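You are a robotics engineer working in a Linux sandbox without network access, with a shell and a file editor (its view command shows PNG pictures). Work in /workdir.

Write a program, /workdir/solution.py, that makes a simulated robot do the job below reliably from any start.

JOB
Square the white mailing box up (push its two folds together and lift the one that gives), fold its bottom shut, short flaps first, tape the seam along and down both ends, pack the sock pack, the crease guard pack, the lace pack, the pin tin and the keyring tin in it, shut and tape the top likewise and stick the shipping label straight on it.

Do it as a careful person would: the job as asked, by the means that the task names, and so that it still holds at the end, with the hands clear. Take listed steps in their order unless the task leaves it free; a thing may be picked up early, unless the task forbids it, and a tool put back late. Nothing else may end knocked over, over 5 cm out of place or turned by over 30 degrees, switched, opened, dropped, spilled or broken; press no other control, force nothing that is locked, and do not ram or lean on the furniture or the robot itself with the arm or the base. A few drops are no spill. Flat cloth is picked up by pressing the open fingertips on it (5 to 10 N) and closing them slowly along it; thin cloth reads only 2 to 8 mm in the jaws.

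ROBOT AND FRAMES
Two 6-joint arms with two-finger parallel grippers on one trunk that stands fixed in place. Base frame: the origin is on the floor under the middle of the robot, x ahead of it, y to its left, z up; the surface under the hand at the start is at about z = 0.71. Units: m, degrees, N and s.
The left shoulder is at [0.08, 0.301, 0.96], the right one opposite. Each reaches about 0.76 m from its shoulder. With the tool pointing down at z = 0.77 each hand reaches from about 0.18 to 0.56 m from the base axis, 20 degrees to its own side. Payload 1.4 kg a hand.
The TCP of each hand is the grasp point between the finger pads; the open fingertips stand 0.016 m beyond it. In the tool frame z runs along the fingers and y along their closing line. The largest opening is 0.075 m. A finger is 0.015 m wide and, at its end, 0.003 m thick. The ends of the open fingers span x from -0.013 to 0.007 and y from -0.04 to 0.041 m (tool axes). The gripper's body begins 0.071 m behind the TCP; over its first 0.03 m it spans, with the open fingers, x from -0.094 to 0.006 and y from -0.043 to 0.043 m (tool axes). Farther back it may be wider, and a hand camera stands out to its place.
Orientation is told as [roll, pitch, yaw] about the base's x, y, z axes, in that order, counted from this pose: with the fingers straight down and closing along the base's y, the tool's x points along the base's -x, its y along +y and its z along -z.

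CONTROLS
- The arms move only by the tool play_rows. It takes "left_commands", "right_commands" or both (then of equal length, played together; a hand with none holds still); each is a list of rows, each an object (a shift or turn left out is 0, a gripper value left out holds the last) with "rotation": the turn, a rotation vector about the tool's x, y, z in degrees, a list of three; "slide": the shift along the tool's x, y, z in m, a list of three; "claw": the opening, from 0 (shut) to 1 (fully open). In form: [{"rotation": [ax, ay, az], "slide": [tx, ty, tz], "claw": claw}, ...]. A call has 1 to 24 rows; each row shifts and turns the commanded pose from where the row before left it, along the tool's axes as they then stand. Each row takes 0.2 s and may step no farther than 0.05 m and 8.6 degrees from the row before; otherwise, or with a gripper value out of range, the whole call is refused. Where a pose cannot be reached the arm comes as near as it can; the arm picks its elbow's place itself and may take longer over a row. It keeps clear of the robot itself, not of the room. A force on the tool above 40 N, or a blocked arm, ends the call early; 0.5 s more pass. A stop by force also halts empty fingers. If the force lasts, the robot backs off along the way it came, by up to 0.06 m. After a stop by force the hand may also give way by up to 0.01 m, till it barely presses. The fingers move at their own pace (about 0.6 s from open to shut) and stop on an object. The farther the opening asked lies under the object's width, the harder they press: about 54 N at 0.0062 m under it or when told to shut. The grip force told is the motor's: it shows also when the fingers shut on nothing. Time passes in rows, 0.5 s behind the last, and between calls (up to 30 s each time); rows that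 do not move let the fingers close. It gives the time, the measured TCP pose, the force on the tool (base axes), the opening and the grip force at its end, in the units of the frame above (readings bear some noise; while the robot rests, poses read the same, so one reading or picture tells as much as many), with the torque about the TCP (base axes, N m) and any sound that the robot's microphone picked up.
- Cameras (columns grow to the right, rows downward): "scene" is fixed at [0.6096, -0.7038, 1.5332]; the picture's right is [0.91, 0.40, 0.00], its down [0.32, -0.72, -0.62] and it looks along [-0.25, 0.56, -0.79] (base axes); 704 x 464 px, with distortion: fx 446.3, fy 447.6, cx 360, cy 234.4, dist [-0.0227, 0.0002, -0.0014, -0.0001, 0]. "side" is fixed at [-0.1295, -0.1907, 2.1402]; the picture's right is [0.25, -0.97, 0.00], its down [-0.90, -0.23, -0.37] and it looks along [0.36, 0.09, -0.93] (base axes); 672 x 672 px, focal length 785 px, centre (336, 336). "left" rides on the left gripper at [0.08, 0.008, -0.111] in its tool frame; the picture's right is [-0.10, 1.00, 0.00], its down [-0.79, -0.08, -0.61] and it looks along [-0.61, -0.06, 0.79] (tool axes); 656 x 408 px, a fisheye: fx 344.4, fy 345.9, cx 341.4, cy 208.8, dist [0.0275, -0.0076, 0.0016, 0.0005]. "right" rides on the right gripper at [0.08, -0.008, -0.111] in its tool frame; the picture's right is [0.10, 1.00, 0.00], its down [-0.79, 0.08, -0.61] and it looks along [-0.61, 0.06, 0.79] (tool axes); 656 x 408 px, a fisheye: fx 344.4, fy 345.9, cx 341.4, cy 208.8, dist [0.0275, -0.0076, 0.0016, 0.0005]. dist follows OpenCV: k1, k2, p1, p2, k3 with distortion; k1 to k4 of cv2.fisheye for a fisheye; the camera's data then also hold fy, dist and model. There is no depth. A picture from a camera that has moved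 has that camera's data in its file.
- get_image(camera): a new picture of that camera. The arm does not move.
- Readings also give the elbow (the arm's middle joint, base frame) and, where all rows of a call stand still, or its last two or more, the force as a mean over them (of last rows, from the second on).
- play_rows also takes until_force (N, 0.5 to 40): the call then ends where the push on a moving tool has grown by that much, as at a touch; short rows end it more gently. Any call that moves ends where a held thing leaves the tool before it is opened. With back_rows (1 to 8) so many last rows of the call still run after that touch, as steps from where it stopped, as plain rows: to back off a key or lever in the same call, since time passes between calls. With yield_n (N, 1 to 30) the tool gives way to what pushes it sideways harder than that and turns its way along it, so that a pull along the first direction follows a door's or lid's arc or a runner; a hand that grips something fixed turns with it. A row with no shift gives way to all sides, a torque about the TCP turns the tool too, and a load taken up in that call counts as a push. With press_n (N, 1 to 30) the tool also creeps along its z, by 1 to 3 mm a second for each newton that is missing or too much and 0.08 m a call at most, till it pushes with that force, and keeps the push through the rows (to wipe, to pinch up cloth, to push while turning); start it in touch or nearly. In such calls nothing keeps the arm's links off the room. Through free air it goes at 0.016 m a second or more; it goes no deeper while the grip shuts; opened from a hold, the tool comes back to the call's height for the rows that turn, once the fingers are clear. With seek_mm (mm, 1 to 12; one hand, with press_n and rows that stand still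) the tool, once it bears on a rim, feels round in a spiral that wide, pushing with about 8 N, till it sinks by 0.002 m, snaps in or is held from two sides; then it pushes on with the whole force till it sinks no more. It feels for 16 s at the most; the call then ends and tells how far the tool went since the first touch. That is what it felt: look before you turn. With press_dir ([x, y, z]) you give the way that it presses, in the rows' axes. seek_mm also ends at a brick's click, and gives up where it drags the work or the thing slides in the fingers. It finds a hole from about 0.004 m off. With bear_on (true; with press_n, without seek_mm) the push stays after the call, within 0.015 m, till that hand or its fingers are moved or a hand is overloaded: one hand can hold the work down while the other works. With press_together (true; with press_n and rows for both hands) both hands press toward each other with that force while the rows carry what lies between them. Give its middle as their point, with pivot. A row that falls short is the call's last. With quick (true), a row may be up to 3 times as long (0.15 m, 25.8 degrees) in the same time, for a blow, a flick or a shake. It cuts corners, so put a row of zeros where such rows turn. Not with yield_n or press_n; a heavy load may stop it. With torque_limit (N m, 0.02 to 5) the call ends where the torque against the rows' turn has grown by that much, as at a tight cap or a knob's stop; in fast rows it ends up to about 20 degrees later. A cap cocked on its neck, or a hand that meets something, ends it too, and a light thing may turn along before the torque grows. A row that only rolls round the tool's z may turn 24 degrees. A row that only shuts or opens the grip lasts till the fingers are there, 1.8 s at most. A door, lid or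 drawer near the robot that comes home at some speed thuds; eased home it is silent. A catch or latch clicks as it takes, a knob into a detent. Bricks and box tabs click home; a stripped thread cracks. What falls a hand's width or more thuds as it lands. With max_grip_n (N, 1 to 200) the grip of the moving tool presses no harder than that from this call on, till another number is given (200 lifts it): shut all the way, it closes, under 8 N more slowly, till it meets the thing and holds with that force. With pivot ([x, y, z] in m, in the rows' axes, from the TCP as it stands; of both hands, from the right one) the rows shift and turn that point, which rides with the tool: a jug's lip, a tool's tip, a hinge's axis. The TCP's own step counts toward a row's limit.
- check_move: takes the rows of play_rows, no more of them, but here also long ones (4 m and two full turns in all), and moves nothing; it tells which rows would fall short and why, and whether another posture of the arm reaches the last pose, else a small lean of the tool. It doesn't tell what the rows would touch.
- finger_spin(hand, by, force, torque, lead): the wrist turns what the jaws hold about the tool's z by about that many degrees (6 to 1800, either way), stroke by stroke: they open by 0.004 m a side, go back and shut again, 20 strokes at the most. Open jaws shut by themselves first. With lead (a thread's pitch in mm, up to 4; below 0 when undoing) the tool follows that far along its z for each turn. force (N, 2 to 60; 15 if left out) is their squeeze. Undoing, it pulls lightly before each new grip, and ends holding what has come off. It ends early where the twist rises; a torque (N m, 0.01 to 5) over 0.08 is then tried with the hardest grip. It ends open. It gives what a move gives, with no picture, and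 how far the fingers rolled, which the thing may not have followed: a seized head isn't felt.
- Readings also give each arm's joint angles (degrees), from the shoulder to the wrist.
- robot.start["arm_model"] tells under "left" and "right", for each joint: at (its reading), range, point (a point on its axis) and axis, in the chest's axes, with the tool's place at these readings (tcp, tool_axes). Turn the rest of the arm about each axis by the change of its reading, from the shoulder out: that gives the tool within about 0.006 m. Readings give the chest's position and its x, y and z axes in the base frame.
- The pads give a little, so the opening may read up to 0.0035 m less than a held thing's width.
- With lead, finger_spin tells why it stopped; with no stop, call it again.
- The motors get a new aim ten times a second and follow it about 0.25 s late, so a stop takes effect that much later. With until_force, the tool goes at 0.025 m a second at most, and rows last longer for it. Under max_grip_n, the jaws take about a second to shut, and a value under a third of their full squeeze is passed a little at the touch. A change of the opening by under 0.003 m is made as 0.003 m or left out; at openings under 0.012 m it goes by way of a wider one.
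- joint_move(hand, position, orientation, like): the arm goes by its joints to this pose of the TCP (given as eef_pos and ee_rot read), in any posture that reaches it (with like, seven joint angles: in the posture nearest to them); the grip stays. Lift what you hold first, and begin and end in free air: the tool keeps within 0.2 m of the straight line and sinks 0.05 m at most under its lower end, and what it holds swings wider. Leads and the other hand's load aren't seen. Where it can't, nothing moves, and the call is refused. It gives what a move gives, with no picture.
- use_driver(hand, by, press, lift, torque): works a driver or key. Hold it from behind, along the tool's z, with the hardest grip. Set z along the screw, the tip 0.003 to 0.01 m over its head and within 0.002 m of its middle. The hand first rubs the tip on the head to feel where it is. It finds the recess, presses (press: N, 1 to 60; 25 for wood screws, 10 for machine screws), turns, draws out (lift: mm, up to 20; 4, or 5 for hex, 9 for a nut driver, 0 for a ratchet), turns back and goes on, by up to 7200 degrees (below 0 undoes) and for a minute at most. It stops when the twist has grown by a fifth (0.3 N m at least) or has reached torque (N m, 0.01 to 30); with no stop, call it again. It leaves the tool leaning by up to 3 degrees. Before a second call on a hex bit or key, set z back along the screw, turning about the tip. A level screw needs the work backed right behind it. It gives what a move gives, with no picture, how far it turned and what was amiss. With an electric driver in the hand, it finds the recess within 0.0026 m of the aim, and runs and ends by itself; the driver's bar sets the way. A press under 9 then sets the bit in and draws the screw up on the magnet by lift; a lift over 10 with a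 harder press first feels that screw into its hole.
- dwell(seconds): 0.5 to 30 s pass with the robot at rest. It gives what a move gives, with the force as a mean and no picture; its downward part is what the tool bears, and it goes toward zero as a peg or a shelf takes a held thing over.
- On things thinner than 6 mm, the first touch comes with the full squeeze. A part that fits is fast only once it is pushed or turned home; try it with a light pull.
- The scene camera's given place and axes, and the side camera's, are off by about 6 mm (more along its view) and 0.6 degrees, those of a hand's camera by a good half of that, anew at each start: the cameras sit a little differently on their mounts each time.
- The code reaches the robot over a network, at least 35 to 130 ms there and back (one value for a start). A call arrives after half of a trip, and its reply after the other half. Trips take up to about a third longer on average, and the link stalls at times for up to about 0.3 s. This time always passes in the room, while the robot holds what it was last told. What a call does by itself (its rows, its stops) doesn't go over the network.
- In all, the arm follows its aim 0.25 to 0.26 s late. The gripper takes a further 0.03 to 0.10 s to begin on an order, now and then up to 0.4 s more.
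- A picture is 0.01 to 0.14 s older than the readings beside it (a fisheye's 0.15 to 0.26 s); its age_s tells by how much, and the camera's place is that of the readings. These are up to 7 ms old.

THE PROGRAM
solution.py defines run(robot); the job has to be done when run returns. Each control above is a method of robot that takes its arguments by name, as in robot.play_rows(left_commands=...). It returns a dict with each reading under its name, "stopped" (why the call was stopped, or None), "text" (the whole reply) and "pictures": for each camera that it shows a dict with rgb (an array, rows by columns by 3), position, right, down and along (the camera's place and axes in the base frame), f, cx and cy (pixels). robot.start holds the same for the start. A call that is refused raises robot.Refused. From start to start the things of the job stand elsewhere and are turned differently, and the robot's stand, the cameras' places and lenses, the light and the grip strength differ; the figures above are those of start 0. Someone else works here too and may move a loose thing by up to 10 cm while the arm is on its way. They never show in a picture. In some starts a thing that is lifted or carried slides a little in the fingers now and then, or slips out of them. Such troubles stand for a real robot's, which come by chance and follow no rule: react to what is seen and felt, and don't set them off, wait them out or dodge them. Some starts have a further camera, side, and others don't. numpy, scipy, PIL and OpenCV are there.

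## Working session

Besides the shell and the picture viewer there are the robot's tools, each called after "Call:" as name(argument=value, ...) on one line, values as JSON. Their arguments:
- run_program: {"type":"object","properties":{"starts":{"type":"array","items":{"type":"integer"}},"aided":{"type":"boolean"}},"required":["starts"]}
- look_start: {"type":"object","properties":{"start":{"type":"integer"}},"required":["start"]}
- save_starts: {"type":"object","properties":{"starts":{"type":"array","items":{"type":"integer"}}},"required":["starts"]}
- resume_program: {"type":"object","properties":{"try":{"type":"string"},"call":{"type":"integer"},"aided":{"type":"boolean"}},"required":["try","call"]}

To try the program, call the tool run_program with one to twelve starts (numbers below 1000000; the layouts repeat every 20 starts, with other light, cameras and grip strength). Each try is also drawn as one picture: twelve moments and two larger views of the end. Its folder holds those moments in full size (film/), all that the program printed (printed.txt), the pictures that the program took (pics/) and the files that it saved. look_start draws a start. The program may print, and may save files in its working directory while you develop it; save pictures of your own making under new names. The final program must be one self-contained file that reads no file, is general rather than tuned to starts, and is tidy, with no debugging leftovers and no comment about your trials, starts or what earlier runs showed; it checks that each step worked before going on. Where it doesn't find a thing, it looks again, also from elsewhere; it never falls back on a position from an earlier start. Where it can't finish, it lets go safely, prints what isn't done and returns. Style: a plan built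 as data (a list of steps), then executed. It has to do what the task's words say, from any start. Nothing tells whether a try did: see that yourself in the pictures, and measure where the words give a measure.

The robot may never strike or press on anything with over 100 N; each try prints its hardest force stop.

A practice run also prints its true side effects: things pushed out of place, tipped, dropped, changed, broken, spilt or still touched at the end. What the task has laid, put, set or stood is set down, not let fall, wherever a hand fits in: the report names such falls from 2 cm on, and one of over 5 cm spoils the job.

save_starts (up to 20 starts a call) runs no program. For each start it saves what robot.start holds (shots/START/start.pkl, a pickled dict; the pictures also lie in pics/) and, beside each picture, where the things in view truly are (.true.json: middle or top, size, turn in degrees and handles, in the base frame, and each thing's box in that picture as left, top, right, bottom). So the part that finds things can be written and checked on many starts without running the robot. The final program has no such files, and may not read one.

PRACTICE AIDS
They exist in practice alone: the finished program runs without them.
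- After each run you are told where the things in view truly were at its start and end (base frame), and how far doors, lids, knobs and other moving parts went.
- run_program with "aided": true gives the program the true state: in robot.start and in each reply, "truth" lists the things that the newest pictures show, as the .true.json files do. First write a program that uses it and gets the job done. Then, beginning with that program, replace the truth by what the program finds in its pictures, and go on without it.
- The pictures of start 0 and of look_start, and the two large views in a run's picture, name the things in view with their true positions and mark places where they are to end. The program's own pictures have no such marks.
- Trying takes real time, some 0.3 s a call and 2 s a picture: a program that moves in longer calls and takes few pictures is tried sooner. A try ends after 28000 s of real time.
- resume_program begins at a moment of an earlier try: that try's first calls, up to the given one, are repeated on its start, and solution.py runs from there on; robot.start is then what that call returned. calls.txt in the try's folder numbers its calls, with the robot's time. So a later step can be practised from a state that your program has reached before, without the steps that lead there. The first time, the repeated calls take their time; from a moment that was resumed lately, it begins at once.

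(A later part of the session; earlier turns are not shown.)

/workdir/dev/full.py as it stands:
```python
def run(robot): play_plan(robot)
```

```bash
cd /workdir; ls; wc -l src/* hooks.py full.py 2>/dev/null; cat tools/build.py; cat full.py
```

```text
dev
pics
runs
shots
solution.py
src
src_085
src_087
src_088
src_089
src_v1
src_v2
start0
state
tools
view
   285 src/10_kinematics.py
   206 src/20_cameras.py
   213 src/30_body.py
   309 src/40_room.py
   177 src/50_moves.py
   111 src/51_fit.py
    48 src/52_sight.py
   244 src/53_find.py
     9 src/54_shapes.py
   213 src/55_square.py
   155 src/60_box.py
   158 src/62_flaps.py
   215 src/65_tape.py
   170 src/70_pack.py
    76 src/75_label.py
    96 src/90_plan.py
  2685 total
import sys,glob
parts=[open(f).read() for f in sorted(glob.glob('/workdir/src/*.py'))]
for f in sys.argv[1:]: parts.append(open('/workdir/dev/'+f).read())
open('/workdir/solution.py','w').write(''.join(parts)); compile(''.join(parts),'s','exec')
```

```bash
cd /workdir; ls dev; cat dev/full.py; python3 tools/build.py hooks.py full.py && wc solution.py
```

```text
a1.py
a10.py
a2.py
a3.py
a4.py
a5.py
a6.py
a7.py
a8.py
a9.py
b1.py
b2.py
b3.py
b4.py
c1.py
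c2.py
c3.py
cam.py
e1.py
e2.py
env.py
full.py
g1.py
g2.py
g3.py
g4.py
g5.py
hooks.py
hooks_v2.py
k1.py
k2.py
k3.py
k4.py
kin.py
l1.py
layout_T.pkl
layouts.py
lib0.py
lib1.py
looks.py
ortho.py
p1.py
p2.py
p3.py
p4.py
p5.py
p6.py
p7.py
p8.py
probe_reset.py
seam.py
sfm.py
show.py
sim.py
t1.py
t10.py
t11.py
t12.py
t13.py
t14.py
t15.py
t16.py
t17.py
t18.py
t2.py
t20.py
t21.py
t22.py
t23.py
t24.py
t25.py
t26.py
t27.py
t28.py
t29.py
t3.py
t30.py
t31.py
t32.py
t33.py
t34.py
t35.py
t36.py
t37.py
t4.py
t40.py
t41.py
t5.py
t6.py
t7.py
t8.py
t9.py
vis.py
x1.py
x10.py
x11.py
x12.py
x13.py
x14.py
x15.py
x16.py
x17.py
x18.py
x19.py
x2.py
x20.py
x21.py
x22.py
x23.py
x24.py
x25.py
x26.py
x27.py
x28.py
x29.py
x3.py
x30.py
x31.py
x32.py
x33.py
x4.py
x40.py
x5.py
x6.py
x7.py
x8.py
x9.py
def run(robot): play_plan(robot)
  2874  16979 145398 solution.py
```

```bash
cd /workdir; cat dev/t33.py; cat dev/t36.py; cat src/90_plan.py
```

```text
exec(open('/workdir/dev/sim.py').read())
for k in map(int,sys.argv[1:]):
    dry_job(layout(k)); print(k,' || '.join(o.strip()[:110] for o in OUT if o.startswith(('NO','STOP')) or 'apart' in o),flush=True)
pickle.dump(CUR['views'],open('/tmp/v_%s.pkl'%sys.argv[1],'wb'))
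exec(open('/workdir/dev/sim.py').read())
_st=Body.states
def states(s,h,poses,push=(0,0,0)):
    try: return _st(s,h,poses,push)
    except Failed:
        q=np.array([s.arms[h].solve(p)[:6] for p in poses]); print('>'.join('%s:%d'%(f.name,f.lineno) for f in traceback.extract_stack()[-6:-1]),np.minimum(q-JOINT_LOW,JOINT_HIGH-q).min(0)); raise
Body.states=states
for k in map(int,sys.argv[1:]):
    th=layout(k); b=new_bench(th); b.things=dict(th); b.homes={n:t.pose for n,t in th.items()}
    box=Box(Pose(R=rz(90))).folded(SHORT_SIDES+LONG_SIDES,90.,-1); sp=work_spot(b,box); b.box=box.at(box.resting(sp.p,sp.R)); CUR['lim']=.4
    dry_job(None,'sock','keyring',b); print(k,*OUT,sep='\n')


# ---------------------------------------------------------------- the plan

class Step(NamedTuple):
    """An aim, the action that reaches it, the look that follows, the test of what was seen, and what must hold before."""
    aim: str
    act: Callable
    look: Callable
    reached: Callable
    needs: tuple = ()
    tries: int = 4


GUN_HOME = Step('put the tape gun back', return_gun, look_at_gun, gun_is_home)
IN_PLACE = Step('set the box on the work spot', shift_box, look_at_box, box_is_placed, (GUN_HOME,))
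FLAT_IN_PLACE = Step('draw the flat box to the work spot', drag_flat_box, look_at_box, flat_box_is_placed)
SQUARE = Step('square the box up', square_box, look_at_box, box_is_square, (FLAT_IN_PLACE,), tries=7)
LABEL_READY = Step('take the label', take_label, look_at_feeder, lambda bench: bench.holder('label'))


def turning(aim, reached, *needs):
    return Step(aim, roll_box, partial(look_at_box, tipped=True), reached, needs, tries=6)


def taping_half(end, hand):
    gun = Step(f'take the tape gun in the {hand} hand', partial(fetch_gun, TAPING[hand]), look_at_gun, partial(gun_is_held, TAPING[hand]))
    return Step(f'tape the {hand} half of the {end} seam', partial(tape_half, hand), look_at_box, partial(is_taped, [hand]), (IN_PLACE, gun))


def taping_steps(end):
    long_flaps = Step(f'fold the long {end} flaps', fold_long_flaps, look_at_box, partial(flaps_are_past, LONG_SIDES, 42), (IN_PLACE,))
    halves = taping_half(end, 'left'), taping_half(end, 'right')
    return [long_flaps, Step(f'tape the whole {end} seam', Bench.retire, look_at_box, partial(is_taped, HANDS), (*halves, GUN_HOME), tries=3)]


PLAN = [
    Step('find the things on the table', survey_table, lambda bench: None, lambda bench: bench.homes, tries=2),
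    SQUARE,
    turning('turn the box bottom up', lambda bench: bench.box.top[2] < -0.9, SQUARE),
    Step('fold the short bottom flaps', partial(fold_short_flaps, OVER_BEND), look_at_box, partial(flaps_are_past, SHORT_SIDES, 84), (IN_PLACE,)),
    *taping_steps('bottom'),
    turning('tip the box on its side', lambda bench: bench.box.top[2] > -0.5),
    turning('turn the box top up', lambda bench: bench.box.top[2] > 0.9),
    *(Step(f'pack the {name}', partial(pack, name), partial(look_at_item, name), partial(is_packed, name), (IN_PLACE,), tries=5) for name in GOODS),
    Step('fold the short top flaps', partial(fold_short_flaps, 105.0), look_at_box,
         lambda bench: flaps_are_past([LEFT], 84, bench) and flaps_are_past([RIGHT], 50, bench), (IN_PLACE,)),
    Step('tuck the far flap over the short ones', tuck_far_flap, look_at_box, partial(flaps_are_past, [FAR], 20), (IN_PLACE,)),
    *taping_steps('top'),
    Step('stick the label on', stick_label, look_at_label, lambda bench: bench.labelled, (IN_PLACE, LABEL_READY), tries=3),
]


def achieve(bench, step):
    """Act and look until the step's aim is seen to be reached."""
    for attempt in range(step.tries):
        if step.reached(bench):
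            return
        for need in step.needs:
            bench.attempt = attempt
            achieve(bench, need)
        bench.attempt = attempt
        begin(bench, step.aim) #DEV
        try:
            step.act(bench)
        except Failed as trouble:
            print(f'{step.aim}: {trouble}')
            bench.back_off()
        step.look(bench)
    if not step.reached(bench):
        raise Failed(f'could not {step.aim}')


def clear_hands(bench):
    """Set down what the hands still hold, and take them away from the work."""
    for attempt in range(2):
        with suppress(Failed):
            if attempt:
                bench.back_off()
            if bench.holder(GUN):
                return_gun(bench)
            if bench.loads['left']:
                put_item_back(bench)
            bench.retire()
            return


def run(robot):
    bench = Bench(Body(robot))
    for done, step in enumerate(PLAN):
        try:
            achieve(bench, step)
        except (Failed, robot.Refused) as trouble:
            print(f'Stopped: {trouble}. Not done: {"; ".join(rest.aim for rest in PLAN[done:])}.')
            break
    clear_hands(bench)
```

```bash
cd /workdir; export MALLOC_TRIM_THRESHOLD_=500000000 MALLOC_MMAP_THRESHOLD_=500000000; (time timeout 500 python3 dev/t33.py 2 12 > /tmp/d1.txt 2>&1 &) ; time timeout 500 python3 dev/t33.py 8 14 > /tmp/d2.txt 2>&1; sleep 5; cat /tmp/d1.txt /tmp/d2.txt
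```

```text
2 take the tape gun in the left hand: apart -9 || take the tape gun in the right hand: apart -8 || put the tape gun back: apart -6 || take the tape gun in the left hand: apart -10 || take the tape gun in the right hand: apart -8 || put the tape gun back: apart -5
8 take the tape gun in the left hand: apart -9 || take the tape gun in the right hand: apart -8 || put the tape gun back: apart -6 || take the tape gun in the left hand: apart -9 || take the tape gun in the right hand: apart -7 || put the tape gun back: apart -6
14 take the tape gun in the left hand: apart -11 || take the tape gun in the right hand: apart -7 || put the tape gun back: apart -7 || take the tape gun in the left hand: apart -9 || take the tape gun in the right hand: apart -8 || put the tape gun back: apart -8
real	2m12.634s
user	2m3.368s
sys	0m6.869s
```

```bash
cd /workdir; sleep 30; cat /tmp/d1.txt; ps aux | grep t33 | head -3
```

```text
2 take the tape gun in the left hand: apart -9 || take the tape gun in the right hand: apart -8 || put the tape gun back: apart -6 || take the tape gun in the left hand: apart -10 || take the tape gun in the right hand: apart -8 || put the tape gun back: apart -5
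12 take the tape gun in the left hand: apart -8 kr30@0.85 5 || take the tape gun in the right hand: apart -8 || put the tape gun back: apart -10 || take the tape gun in the left hand: apart -10 || take the tape gun in the right hand: apart -8 || put the tape gun back: apart -8
agent     4291  0.0  0.0   4320  2680 ?        S    19:08   0:00 grep t33
```

```bash
cd /workdir; cp -r src src_092; df -h /workdir | tail -1
```

```text
/dev/vda        252G  2.8G   79G   4% /
```

Call:
run_program(starts=[212,213,210,204,201,207,202,208,214,216], aided=true)

```text
start 212: the program ran to its end; ended at 292 s after 136 calls; force stops 0; side effects: prize carton front bottom is still touched; picture: runs/092_start212/film.png
truly, at the start (base frame, m): white mailing box middle [0.231, 0.14, 0.712], turned -80.0 degrees; sock pack middle [0.395, 0.47, 0.735], turned -90.0 degrees; white mailing box inside top [0.187, 0.133, 0.798], turned -80.0 degrees; crease guard pack middle [0.3, 0.475, 0.733], turned -90.0 degrees; lace pack middle [0.21, 0.48, 0.729], turned -90.0 degrees; pin tin middle [0.355, 0.35, 0.729], turned -90.0 degrees; keyring tin middle [0.24, 0.355, 0.727], turned -90.0 degrees; shipping label middle [0.311, -0.44, 0.791], turned -90.0 degrees; white mailing box back wall middle [0.26, -0.027, 0.722], turned to 178.0 degrees (shut 90.0, open 0.0); white mailing box back top flap middle [0.353, -0.011, 0.722], turned to 0.0 degrees (shut 90.0, open 0.0); white mailing box right top flap middle [0.355, -0.046, 0.715], turned to -0.0 degrees (shut 90.0, open 0.0); white mailing box back bottom flap middle [0.168, -0.043, 0.722], turned to 0.0 degrees (shut 90.0, open 0.0); white mailing box front top flap middle [0.324, 0.157, 0.712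], turned to 0.0 degrees (shut 90.0, open 0.0); white mailing box left wall middle [0.225, 0.175, 0.719], turned to 2.0 degrees (shut 90.0, open 0.0); white mailing box left top flap middle [0.314, 0.19, 0.719], turned to 0.0 degrees (shut 90.0, open 0.0); white mailing box front bottom flap middle [0.139, 0.124, 0.712], turned to 0.0 degrees (shut 90.0, open 0.0)
truly, at the end (base frame, m): white mailing box middle [0.254, 0.01, 0.789], turned -91.0 degrees; sock pack middle [0.395, 0.47, 0.735], turned -90.0 degrees; white mailing box inside top [0.269, 0.01, 0.885], turned -91.0 degrees; crease guard pack middle [0.3, 0.475, 0.733], turned -90.0 degrees; lace pack middle [0.21, 0.48, 0.729], turned -90.0 degrees; pin tin middle [0.355, 0.35, 0.729], turned -90.0 degrees; keyring tin middle [0.24, 0.355, 0.727], turned -90.0 degrees; shipping label middle [0.311, -0.44, 0.791], turned -90.0 degrees; white mailing box right bottom flap middle [0.231, -0.112, 0.912], turned to 0.0 degrees (shut 90.0, open 0.0); white mailing box left bottom flap middle [0.235, 0.132, 0.912], turned to -0.0 degrees (shut 90.0, open 0.0); white mailing box right wall middle [0.303, -0.113, 0.859], turned to 89.7 degrees (shut 90.0, open 0.0); white mailing box left wall middle [0.307, 0.131, 0.859], turned to 89.7 degrees (shut 90.0, open 0.0); white mailing box back bottom flap middle [0.281, 0.009, 0.984], turned to 0.3 degrees (shut 90.0, open 0.0); white mailing box left top flap middle [0.38, 0.129, 0.806], turned to 0.2 degrees (shut 90.0, open 0.0); white mailing box right top flap middle [0.376, -0.113, 0.805], turned to 1.1 degrees (shut 90.0, open 0.0); white mailing box back wall middle [0.357, 0.008, 0.929], turned to 90.3 degrees (shut 90.0, open 0.0)
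truly, parts that move: white mailing box back wall turns from 90 (shut) to 0 (open) degrees: 178 at the start, 45 to 178 on the way, 90.3 at the end; white mailing box back top flap turns from 90 (shut) to 0 (open) degrees: 0 at the start, 0 to 1.2 on the way, 1.2 at the end; white mailing box right top flap turns from 90 (shut) to 0 (open) degrees: -0 at the start, -0.1 to 1.1 on the way, 1.1 at the end; white mailing box back bottom flap turns from 90 (shut) to 0 (open) degrees: 0 at the start, 0 to 0.3 on the way, 0.3 at the end; white mailing box front top flap turns from 90 (shut) to 0 (open) degrees: 0 at the start, 0 to 0 on the way, -0 at the end; white mailing box left wall turns from 90 (shut) to 0 (open) degrees: 2 at the start, 2 to 135 on the way, 89.7 at the end; white mailing box left top flap turns from 90 (shut) to 0 (open) degrees: 0 at the start, 0 to 0.4 on the way, 0.2 at the end; white mailing box front bottom flap turns from 90 (shut) to 0 (open) degrees: 0 at the start, 0 to 1.7 on the way, 1.6 at the end
STOPPED the box is not to be found

start 213: the program ran to its end; ended at 2048 s after 1025 calls; force stops 0; side effects: none; picture: runs/092_start213/film.png
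truly, at the start (base frame, m): white mailing box middle [0.365, -0.097, 0.712], turned -89.0 degrees; sock pack middle [0.429, 0.28, 0.735], turned -86.0 degrees; white mailing box inside top [0.32, -0.098, 0.798], turned -89.0 degrees; crease guard pack middle [0.333, 0.279, 0.733], turned -86.0 degrees; lace pack middle [0.243, 0.278, 0.729], turned -86.0 degrees; pin tin middle [0.396, 0.158, 0.729], turned -86.0 degrees; keyring tin middle [0.281, 0.155, 0.727], turned -86.0 degrees; shipping label middle [0.382, -0.624, 0.791], turned -85.0 degrees; white mailing box back wall middle [0.367, -0.267, 0.722], turned to 178.0 degrees (shut 90.0, open 0.0); white mailing box back top flap middle [0.461, -0.266, 0.722], turned to 0.0 degrees (shut 90.0, open 0.0); white mailing box right wall middle [0.368, -0.302, 0.715], turned to 2.0 degrees (shut 90.0, open 0.0); white mailing box back bottom flap middle [0.273, -0.268, 0.722], turned to 0.0 degrees (shut 90.0, open 0.0); white mailing box front top flap middle [0.459, -0.096, 0.712], turned to 0.0 degrees (shut 90.0, open 0.0); white mailing box left wall middle [0.364, -0.062, 0.719], turned to 2.0 degrees (shut 90.0, open 0.0); white mailing box left top flap middle [0.454, -0.061, 0.719], turned to 0.0 degrees (shut 90.0, open 0.0); white mailing box right bottom flap middle [0.278, -0.303, 0.715], turned to -0.0 degrees (shut 90.0, open 0.0)
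truly, at the end (base frame, m): sock pack middle [0.401, -0.045, 0.736], turned -92.0 degrees; white mailing box inside top [0.364, -0.036, 0.718], turned -93.0 degrees; crease guard pack middle [0.327, -0.046, 0.734], turned -89.0 degrees; lace pack middle [0.392, -0.048, 0.768], turned -92.0 degrees; pin tin middle [0.32, -0.024, 0.764], turned 169.0 degrees; shipping label middle [0.411, -0.039, 0.815], turned -3.0 degrees; red tape gun middle [0.373, -0.482, 0.745], turned 4.0 degrees; tan work board middle [0.372, -0.552, 0.713], turned -85.0 degrees; label feeder middle [0.409, -0.622, 0.753], turned -85.0 degrees; red t-shirt middle [0.474, 0.529, 0.75], its own corners (two of the hem, then the upper outer ends) [[0.555, 0.484, 0.716], [0.387, 0.459, 0.726], [0.41, 0.516, 0.715], [0.51, 0.529, 0.715]], the middle of its top edge [0.387, 0.589, 0.72], 19% lying open; prize board middle [0.336, 0.229, 0.713], turned -86.0 degrees; white mailing box right wall middle [0.358, -0.159, 0.762], turned to 89.0 degrees (shut 90.0, open 0.0); white mailing box right top flap middle [0.359, -0.115, 0.809], turned to 89.9 degrees (shut 90.0, open 0.0); white mailing box left wall middle [0.369, 0.085, 0.762], turned to 89.0 degrees (shut 90.0, open 0.0); white mailing box right bottom flap middle [0.359, -0.115, 0.715], turned to 89.7 degrees (shut 90.0, open 0.0)
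truly, parts that move: white mailing box back wall turns from 90 (shut) to 0 (open) degrees: 178 at the start, 45 to 178 on the way, 91 at the end; white mailing box back top flap turns from 90 (shut) to 0 (open) degrees: 0 at the start, 0 to 90.3 on the way, 90.2 at the end; white mailing box right wall turns from 90 (shut) to 0 (open) degrees: 2 at the start, 2 to 135 on the way, 89 at the end; white mailing box back bottom flap turns from 90 (shut) to 0 (open) degrees: 0 at the start, -1.8 to 90.3 on the way, 90 at the end; white mailing box front top flap turns from 90 (shut) to 0 (open) degrees: 0 at the start, -0.1 to 90.3 on the way, 90.2 at the end; white mailing box left wall turns from 90 (shut) to 0 (open) degrees: 2 at the start, 2 to 135 on the way, 89 at the end; white mailing box left top flap turns from 90 (shut) to 0 (open) degrees: 0 at the start, -0.8 to 149.3 on the way, 90.3 at the end; white mailing box right bottom flap turns from 90 (shut) to 0 (open) degrees: -0 at the start, -0 to 148.9 on the way, 89.7 at the end

start 210: the program ran to its end; ended at 1977 s after 1023 calls; force stops 0; side effects: none; picture: runs/092_start210/film.png
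truly, at the start (base frame, m): white mailing box middle [0.381, -0.056, 0.712], turned -95.0 degrees; sock pack middle [0.495, 0.27, 0.735], turned -90.0 degrees; white mailing box inside top [0.337, -0.052, 0.798], turned -95.0 degrees; crease guard pack middle [0.4, 0.275, 0.733], turned -90.0 degrees; lace pack middle [0.31, 0.28, 0.729], turned -90.0 degrees; pin tin middle [0.455, 0.15, 0.729], turned -90.0 degrees; keyring tin middle [0.34, 0.155, 0.727], turned -90.0 degrees; shipping label middle [0.425, -0.643, 0.791], turned -92.0 degrees; prize board middle [0.4, 0.225, 0.713], turned -90.0 degrees; white mailing box back bottom flap middle [0.273, -0.217, 0.722], turned to 0.0 degrees (shut 90.0, open 0.0); white mailing box back wall middle [0.367, -0.225, 0.722], turned to 178.0 degrees (shut 90.0, open 0.0); white mailing box front bottom flap middle [0.288, -0.048, 0.712], turned to 0.0 degrees (shut 90.0, open 0.0); white mailing box left bottom flap middle [0.295, -0.013, 0.719], turned to 0.0 degrees (shut 90.0, open 0.0); white mailing box left wall middle [0.384, -0.021, 0.719], turned to 2.0 degrees (shut 90.0, open 0.0); white mailing box right bottom flap middle [0.274, -0.253, 0.715], turned to -0.0 degrees (shut 90.0, open 0.0); white mailing box right wall middle [0.364, -0.261, 0.715], turned to 2.0 degrees (shut 90.0, open 0.0)
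truly, at the end (base frame, m): white mailing box middle [0.43, -0.033, 0.762], turned -91.0 degrees; sock pack middle [0.383, -0.042, 0.736], turned -87.0 degrees; white mailing box inside top [0.343, -0.032, 0.718], turned -91.0 degrees; crease guard pack middle [0.309, -0.046, 0.733], turned 92.0 degrees; lace pack middle [0.376, -0.04, 0.768], turned -88.0 degrees; keyring tin middle [0.302, -0.079, 0.763], turned -83.0 degrees; shipping label middle [0.39, -0.032, 0.815], turned -2.0 degrees; red tape gun middle [0.43, -0.502, 0.745], turned -3.0 degrees; tan work board middle [0.423, -0.572, 0.713], turned -92.0 degrees; red t-shirt middle [0.524, 0.529, 0.75], its own corners (two of the hem, then the upper outer ends) [[0.605, 0.484, 0.716], [0.437, 0.459, 0.726], [0.46, 0.516, 0.715], [0.56, 0.529, 0.715]], the middle of its top edge [0.437, 0.589, 0.72], 19% lying open; label feeder middle [0.452, -0.645, 0.753], turned -92.0 degrees; prize board middle [0.4, 0.225, 0.713], turned -90.0 degrees; white mailing box right wall middle [0.342, -0.153, 0.762], turned to 90.3 degrees (shut 90.0, open 0.0); white mailing box right top flap middle [0.343, -0.11, 0.809], turned to 90.0 degrees (shut 90.0, open 0.0); white mailing box left wall middle [0.345, 0.09, 0.762], turned to 90.3 degrees (shut 90.0, open 0.0); white mailing box right bottom flap middle [0.343, -0.11, 0.715], turned to 89.7 degrees (shut 90.0, open 0.0)
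truly, parts that move: white mailing box back bottom flap turns from 90 (shut) to 0 (open) degrees: 0 at the start, -0.4 to 90.3 on the way, 90 at the end; white mailing box back wall turns from 90 (shut) to 0 (open) degrees: 178 at the start, 45 to 178 on the way, 89.7 at the end; white mailing box front bottom flap turns from 90 (shut) to 0 (open) degrees: 0 at the start, -0.4 to 90.3 on the way, 90 at the end; white mailing box left bottom flap turns from 90 (shut) to 0 (open) degrees: 0 at the start, -0.5 to 148.6 on the way, 89.7 at the end; white mailing box left wall turns from 90 (shut) to 0 (open) degrees: 2 at the start, 2 to 135 on the way, 90.3 at the end; white mailing box right bottom flap turns from 90 (shut) to 0 (open) degrees: -0 at the start, -0.8 to 149.4 on the way, 89.7 at the end; white mailing box right wall turns from 90 (shut) to 0 (open) degrees: 2 at the start, 2 to 135 on the way, 90.3 at the end; white mailing box left top flap turns from 90 (shut) to 0 (open) degrees: 0 at the start, 0 to 149.5 on the way, 90.5 at the end

start 204: the program ran to its end; ended at 2402 s after 1230 calls; force stops 0; side effects: none; picture: runs/092_start204/film.png
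truly, at the start (base frame, m): white mailing box middle [0.319, 0.042, 0.712], turned -88.0 degrees; sock pack middle [0.445, 0.42, 0.735], turned -90.0 degrees; white mailing box inside top [0.274, 0.041, 0.798], turned -88.0 degrees; crease guard pack middle [0.35, 0.425, 0.733], turned -90.0 degrees; lace pack middle [0.26, 0.43, 0.729], turned -90.0 degrees; pin tin middle [0.405, 0.3, 0.729], turned -90.0 degrees; keyring tin middle [0.29, 0.305, 0.727], turned -90.0 degrees; shipping label middle [0.382, -0.465, 0.791], turned -88.0 degrees; white mailing box front bottom flap middle [0.225, 0.039, 0.712], turned to 0.0 degrees (shut 90.0, open 0.0); white mailing box left bottom flap middle [0.228, 0.075, 0.719], turned to 0.0 degrees (shut 90.0, open 0.0); white mailing box left wall middle [0.318, 0.078, 0.719], turned to 2.0 degrees (shut 90.0, open 0.0); white mailing box back bottom flap middle [0.231, -0.13, 0.722], turned to 0.0 degrees (shut 90.0, open 0.0); white mailing box back wall middle [0.324, -0.127, 0.722], turned to 178.0 degrees (shut 90.0, open 0.0); white mailing box front top flap middle [0.413, 0.046, 0.712], turned to 0.0 degrees (shut 90.0, open 0.0); white mailing box left top flap middle [0.408, 0.081, 0.719], turned to 0.0 degrees (shut 90.0, open 0.0); white mailing box back top flap middle [0.418, -0.124, 0.722], turned to 0.0 degrees (shut 90.0, open 0.0)
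truly, at the end (base frame, m): white mailing box middle [0.451, 0.025, 0.762], turned -88.0 degrees; sock pack middle [0.404, 0.006, 0.736], turned 92.0 degrees; crease guard pack middle [0.334, 0.005, 0.733], turned 94.0 degrees; lace pack middle [0.398, 0.0, 0.768], turned 93.0 degrees; pin tin middle [0.329, 0.027, 0.762], turned -158.0 degrees; keyring tin middle [0.323, -0.032, 0.763], turned 123.0 degrees; shipping label middle [0.408, 0.031, 0.815], turned 1.0 degrees; label feeder middle [0.41, -0.464, 0.753], turned -88.0 degrees; prize board middle [0.35, 0.375, 0.713], turned -90.0 degrees; tan work board middle [0.376, -0.393, 0.713], turned -88.0 degrees; red tape gun middle [0.379, -0.319, 0.745], turned 1.0 degrees; red t-shirt middle [0.473, 0.679, 0.75], its own corners (two of the hem, then the upper outer ends) [[0.555, 0.634, 0.716], [0.387, 0.61, 0.726], [0.41, 0.666, 0.715], [0.51, 0.679, 0.715]], the middle of its top edge [0.387, 0.739, 0.72], 19% lying open; white mailing box left wall middle [0.36, 0.144, 0.762], turned to 90.0 degrees (shut 90.0, open 0.0); white mailing box left top flap middle [0.361, 0.101, 0.809], turned to 90.3 degrees (shut 90.0, open 0.0); white mailing box right wall middle [0.368, -0.099, 0.762], turned to 90.0 degrees (shut 90.0, open 0.0); white mailing box right top flap middle [0.367, -0.056, 0.809], turned to 89.9 degrees (shut 90.0, open 0.0)
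truly, parts that move: white mailing box front bottom flap turns from 90 (shut) to 0 (open) degrees: 0 at the start, 0 to 90.3 on the way, 90 at the end; white mailing box left bottom flap turns from 90 (shut) to 0 (open) degrees: 0 at the start, 0 to 149.5 on the way, 89.7 at the end; white mailing box left wall turns from 90 (shut) to 0 (open) degrees: 2 at the start, 2 to 135 on the way, 90 at the end; white mailing box back bottom flap turns from 90 (shut) to 0 (open) degrees: 0 at the start, 0 to 90.3 on the way, 90 at the end; white mailing box back wall turns from 90 (shut) to 0 (open) degrees: 178 at the start, 45 to 178 on the way, 90 at the end; white mailing box front top flap turns from 90 (shut) to 0 (open) degrees: 0 at the start, -0.7 to 90.3 on the way, 90.2 at the end; white mailing box left top flap turns from 90 (shut) to 0 (open) degrees: 0 at the start, -0.3 to 149.3 on the way, 90.3 at the end; white mailing box back top flap turns from 90 (shut) to 0 (open) degrees: 0 at the start, 0 to 90.3 on the way, 90.1 at the end

start 201: the program ran to its end; ended at 1929 s after 986 calls; force stops 0; side effects: none; picture: runs/092_start201/film.png
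truly, at the start (base frame, m): white mailing box middle [0.339, -0.001, 0.712], turned -105.0 degrees; sock pack middle [0.431, 0.329, 0.735], turned -93.0 degrees; white mailing box inside top [0.296, 0.011, 0.798], turned -105.0 degrees; crease guard pack middle [0.336, 0.339, 0.733], turned -93.0 degrees; lace pack middle [0.247, 0.348, 0.729], turned -93.0 degrees; pin tin middle [0.385, 0.211, 0.729], turned -93.0 degrees; keyring tin middle [0.271, 0.221, 0.727], turned -93.0 degrees; shipping label middle [0.363, -0.593, 0.791], turned -88.0 degrees; white mailing box back wall middle [0.296, -0.165, 0.722], turned to 178.0 degrees (shut 90.0, open 0.0); white mailing box left wall middle [0.348, 0.033, 0.719], turned to 2.0 degrees (shut 90.0, open 0.0); white mailing box front top flap middle [0.43, -0.025, 0.712], turned to 0.0 degrees (shut 90.0, open 0.0); white mailing box back top flap middle [0.387, -0.189, 0.722], turned to 0.0 degrees (shut 90.0, open 0.0); white mailing box left top flap middle [0.435, 0.01, 0.719], turned to 0.0 degrees (shut 90.0, open 0.0); white mailing box front bottom flap middle [0.249, 0.023, 0.712], turned to 0.0 degrees (shut 90.0, open 0.0); white mailing box back bottom flap middle [0.205, -0.141, 0.722], turned to 0.0 degrees (shut 90.0, open 0.0); white mailing box left bottom flap middle [0.261, 0.056, 0.719], turned to 0.0 degrees (shut 90.0, open 0.0)
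truly, at the end (base frame, m): white mailing box middle [0.43, 0.004, 0.762], turned -90.0 degrees; sock pack middle [0.38, -0.01, 0.736], turned 88.0 degrees; white mailing box inside top [0.343, 0.004, 0.718], turned -90.0 degrees; crease guard pack middle [0.311, -0.013, 0.733], turned 94.0 degrees; lace pack middle [0.371, -0.008, 0.768], turned 91.0 degrees; pin tin middle [0.301, 0.016, 0.762], turned 174.0 degrees; keyring tin middle [0.296, -0.037, 0.762], turned -73.0 degrees; shipping label middle [0.391, 0.006, 0.815], turned 0.0 degrees; red tape gun middle [0.357, -0.448, 0.745], turned 1.0 degrees; tan work board middle [0.357, -0.522, 0.713], turned -88.0 degrees; label feeder middle [0.39, -0.593, 0.753], turned -88.0 degrees; prize board middle [0.334, 0.289, 0.713], turned -93.0 degrees; red t-shirt middle [0.474, 0.579, 0.75], its own corners (two of the hem, then the upper outer ends) [[0.555, 0.534, 0.716], [0.387, 0.509, 0.726], [0.41, 0.566, 0.715], [0.51, 0.579, 0.715]], the middle of its top edge [0.387, 0.639, 0.72], 19% lying open; white mailing box right wall middle [0.343, -0.119, 0.762], turned to 88.8 degrees (shut 90.0, open 0.0); white mailing box left wall middle [0.342, 0.124, 0.762], turned to 88.8 degrees (shut 90.0, open 0.0); white mailing box right top flap middle [0.343, -0.076, 0.809], turned to 90.0 degrees (shut 90.0, open 0.0)
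truly, parts that move: white mailing box back wall turns from 90 (shut) to 0 (open) degrees: 178 at the start, 45 to 178 on the way, 91.2 at the end; white mailing box left wall turns from 90 (shut) to 0 (open) degrees: 2 at the start, 2 to 135 on the way, 88.8 at the end; white mailing box front top flap turns from 90 (shut) to 0 (open) degrees: 0 at the start, -1.5 to 90.3 on the way, 90.2 at the end; white mailing box back top flap turns from 90 (shut) to 0 (open) degrees: 0 at the start, 0 to 90.3 on the way, 90.2 at the end; white mailing box left top flap turns from 90 (shut) to 0 (open) degrees: 0 at the start, 0 to 148.4 on the way, 90 at the end; white mailing box front bottom flap turns from 90 (shut) to 0 (open) degrees: 0 at the start, 0 to 90.3 on the way, 90 at the end; white mailing box back bottom flap turns from 90 (shut) to 0 (open) degrees: 0 at the start, 0 to 90.3 on the way, 90 at the end; white mailing box left bottom flap turns from 90 (shut) to 0 (open) degrees: 0 at the start, 0 to 149.2 on the way, 89.7 at the end

start 207: the program ran to its end; ended at 2162 s after 1159 calls; force stops 0; side effects: none; picture: runs/092_start207/film.png
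truly, at the start (base frame, m): white mailing box middle [0.465, -0.11, 0.712], turned -87.0 degrees; sock pack middle [0.507, 0.147, 0.735], turned 179.0 degrees; white mailing box inside top [0.42, -0.113, 0.798], turned -87.0 degrees; crease guard pack middle [0.513, 0.242, 0.733], turned 179.0 degrees; lace pack middle [0.519, 0.332, 0.729], turned 179.0 degrees; pin tin middle [0.387, 0.189, 0.729], turned 179.0 degrees; keyring tin middle [0.394, 0.304, 0.727], turned 179.0 degrees; shipping label middle [0.51, -0.62, 0.791], turned -90.0 degrees; white mailing box front bottom flap middle [0.371, -0.116, 0.712], turned to 0.0 degrees (shut 90.0, open 0.0); white mailing box left bottom flap middle [0.373, -0.081, 0.719], turned to 0.0 degrees (shut 90.0, open 0.0); white mailing box back bottom flap middle [0.381, -0.285, 0.722], turned to 0.0 degrees (shut 90.0, open 0.0); white mailing box left wall middle [0.463, -0.075, 0.719], turned to 2.0 degrees (shut 90.0, open 0.0); white mailing box back wall middle [0.475, -0.28, 0.722], turned to 178.0 degrees (shut 90.0, open 0.0); white mailing box left top flap middle [0.552, -0.07, 0.719], turned to 0.0 degrees (shut 90.0, open 0.0); white mailing box front top flap middle [0.558, -0.105, 0.712], turned to 0.0 degrees (shut 90.0, open 0.0); prize board middle [0.463, 0.243, 0.713], turned 179.0 degrees
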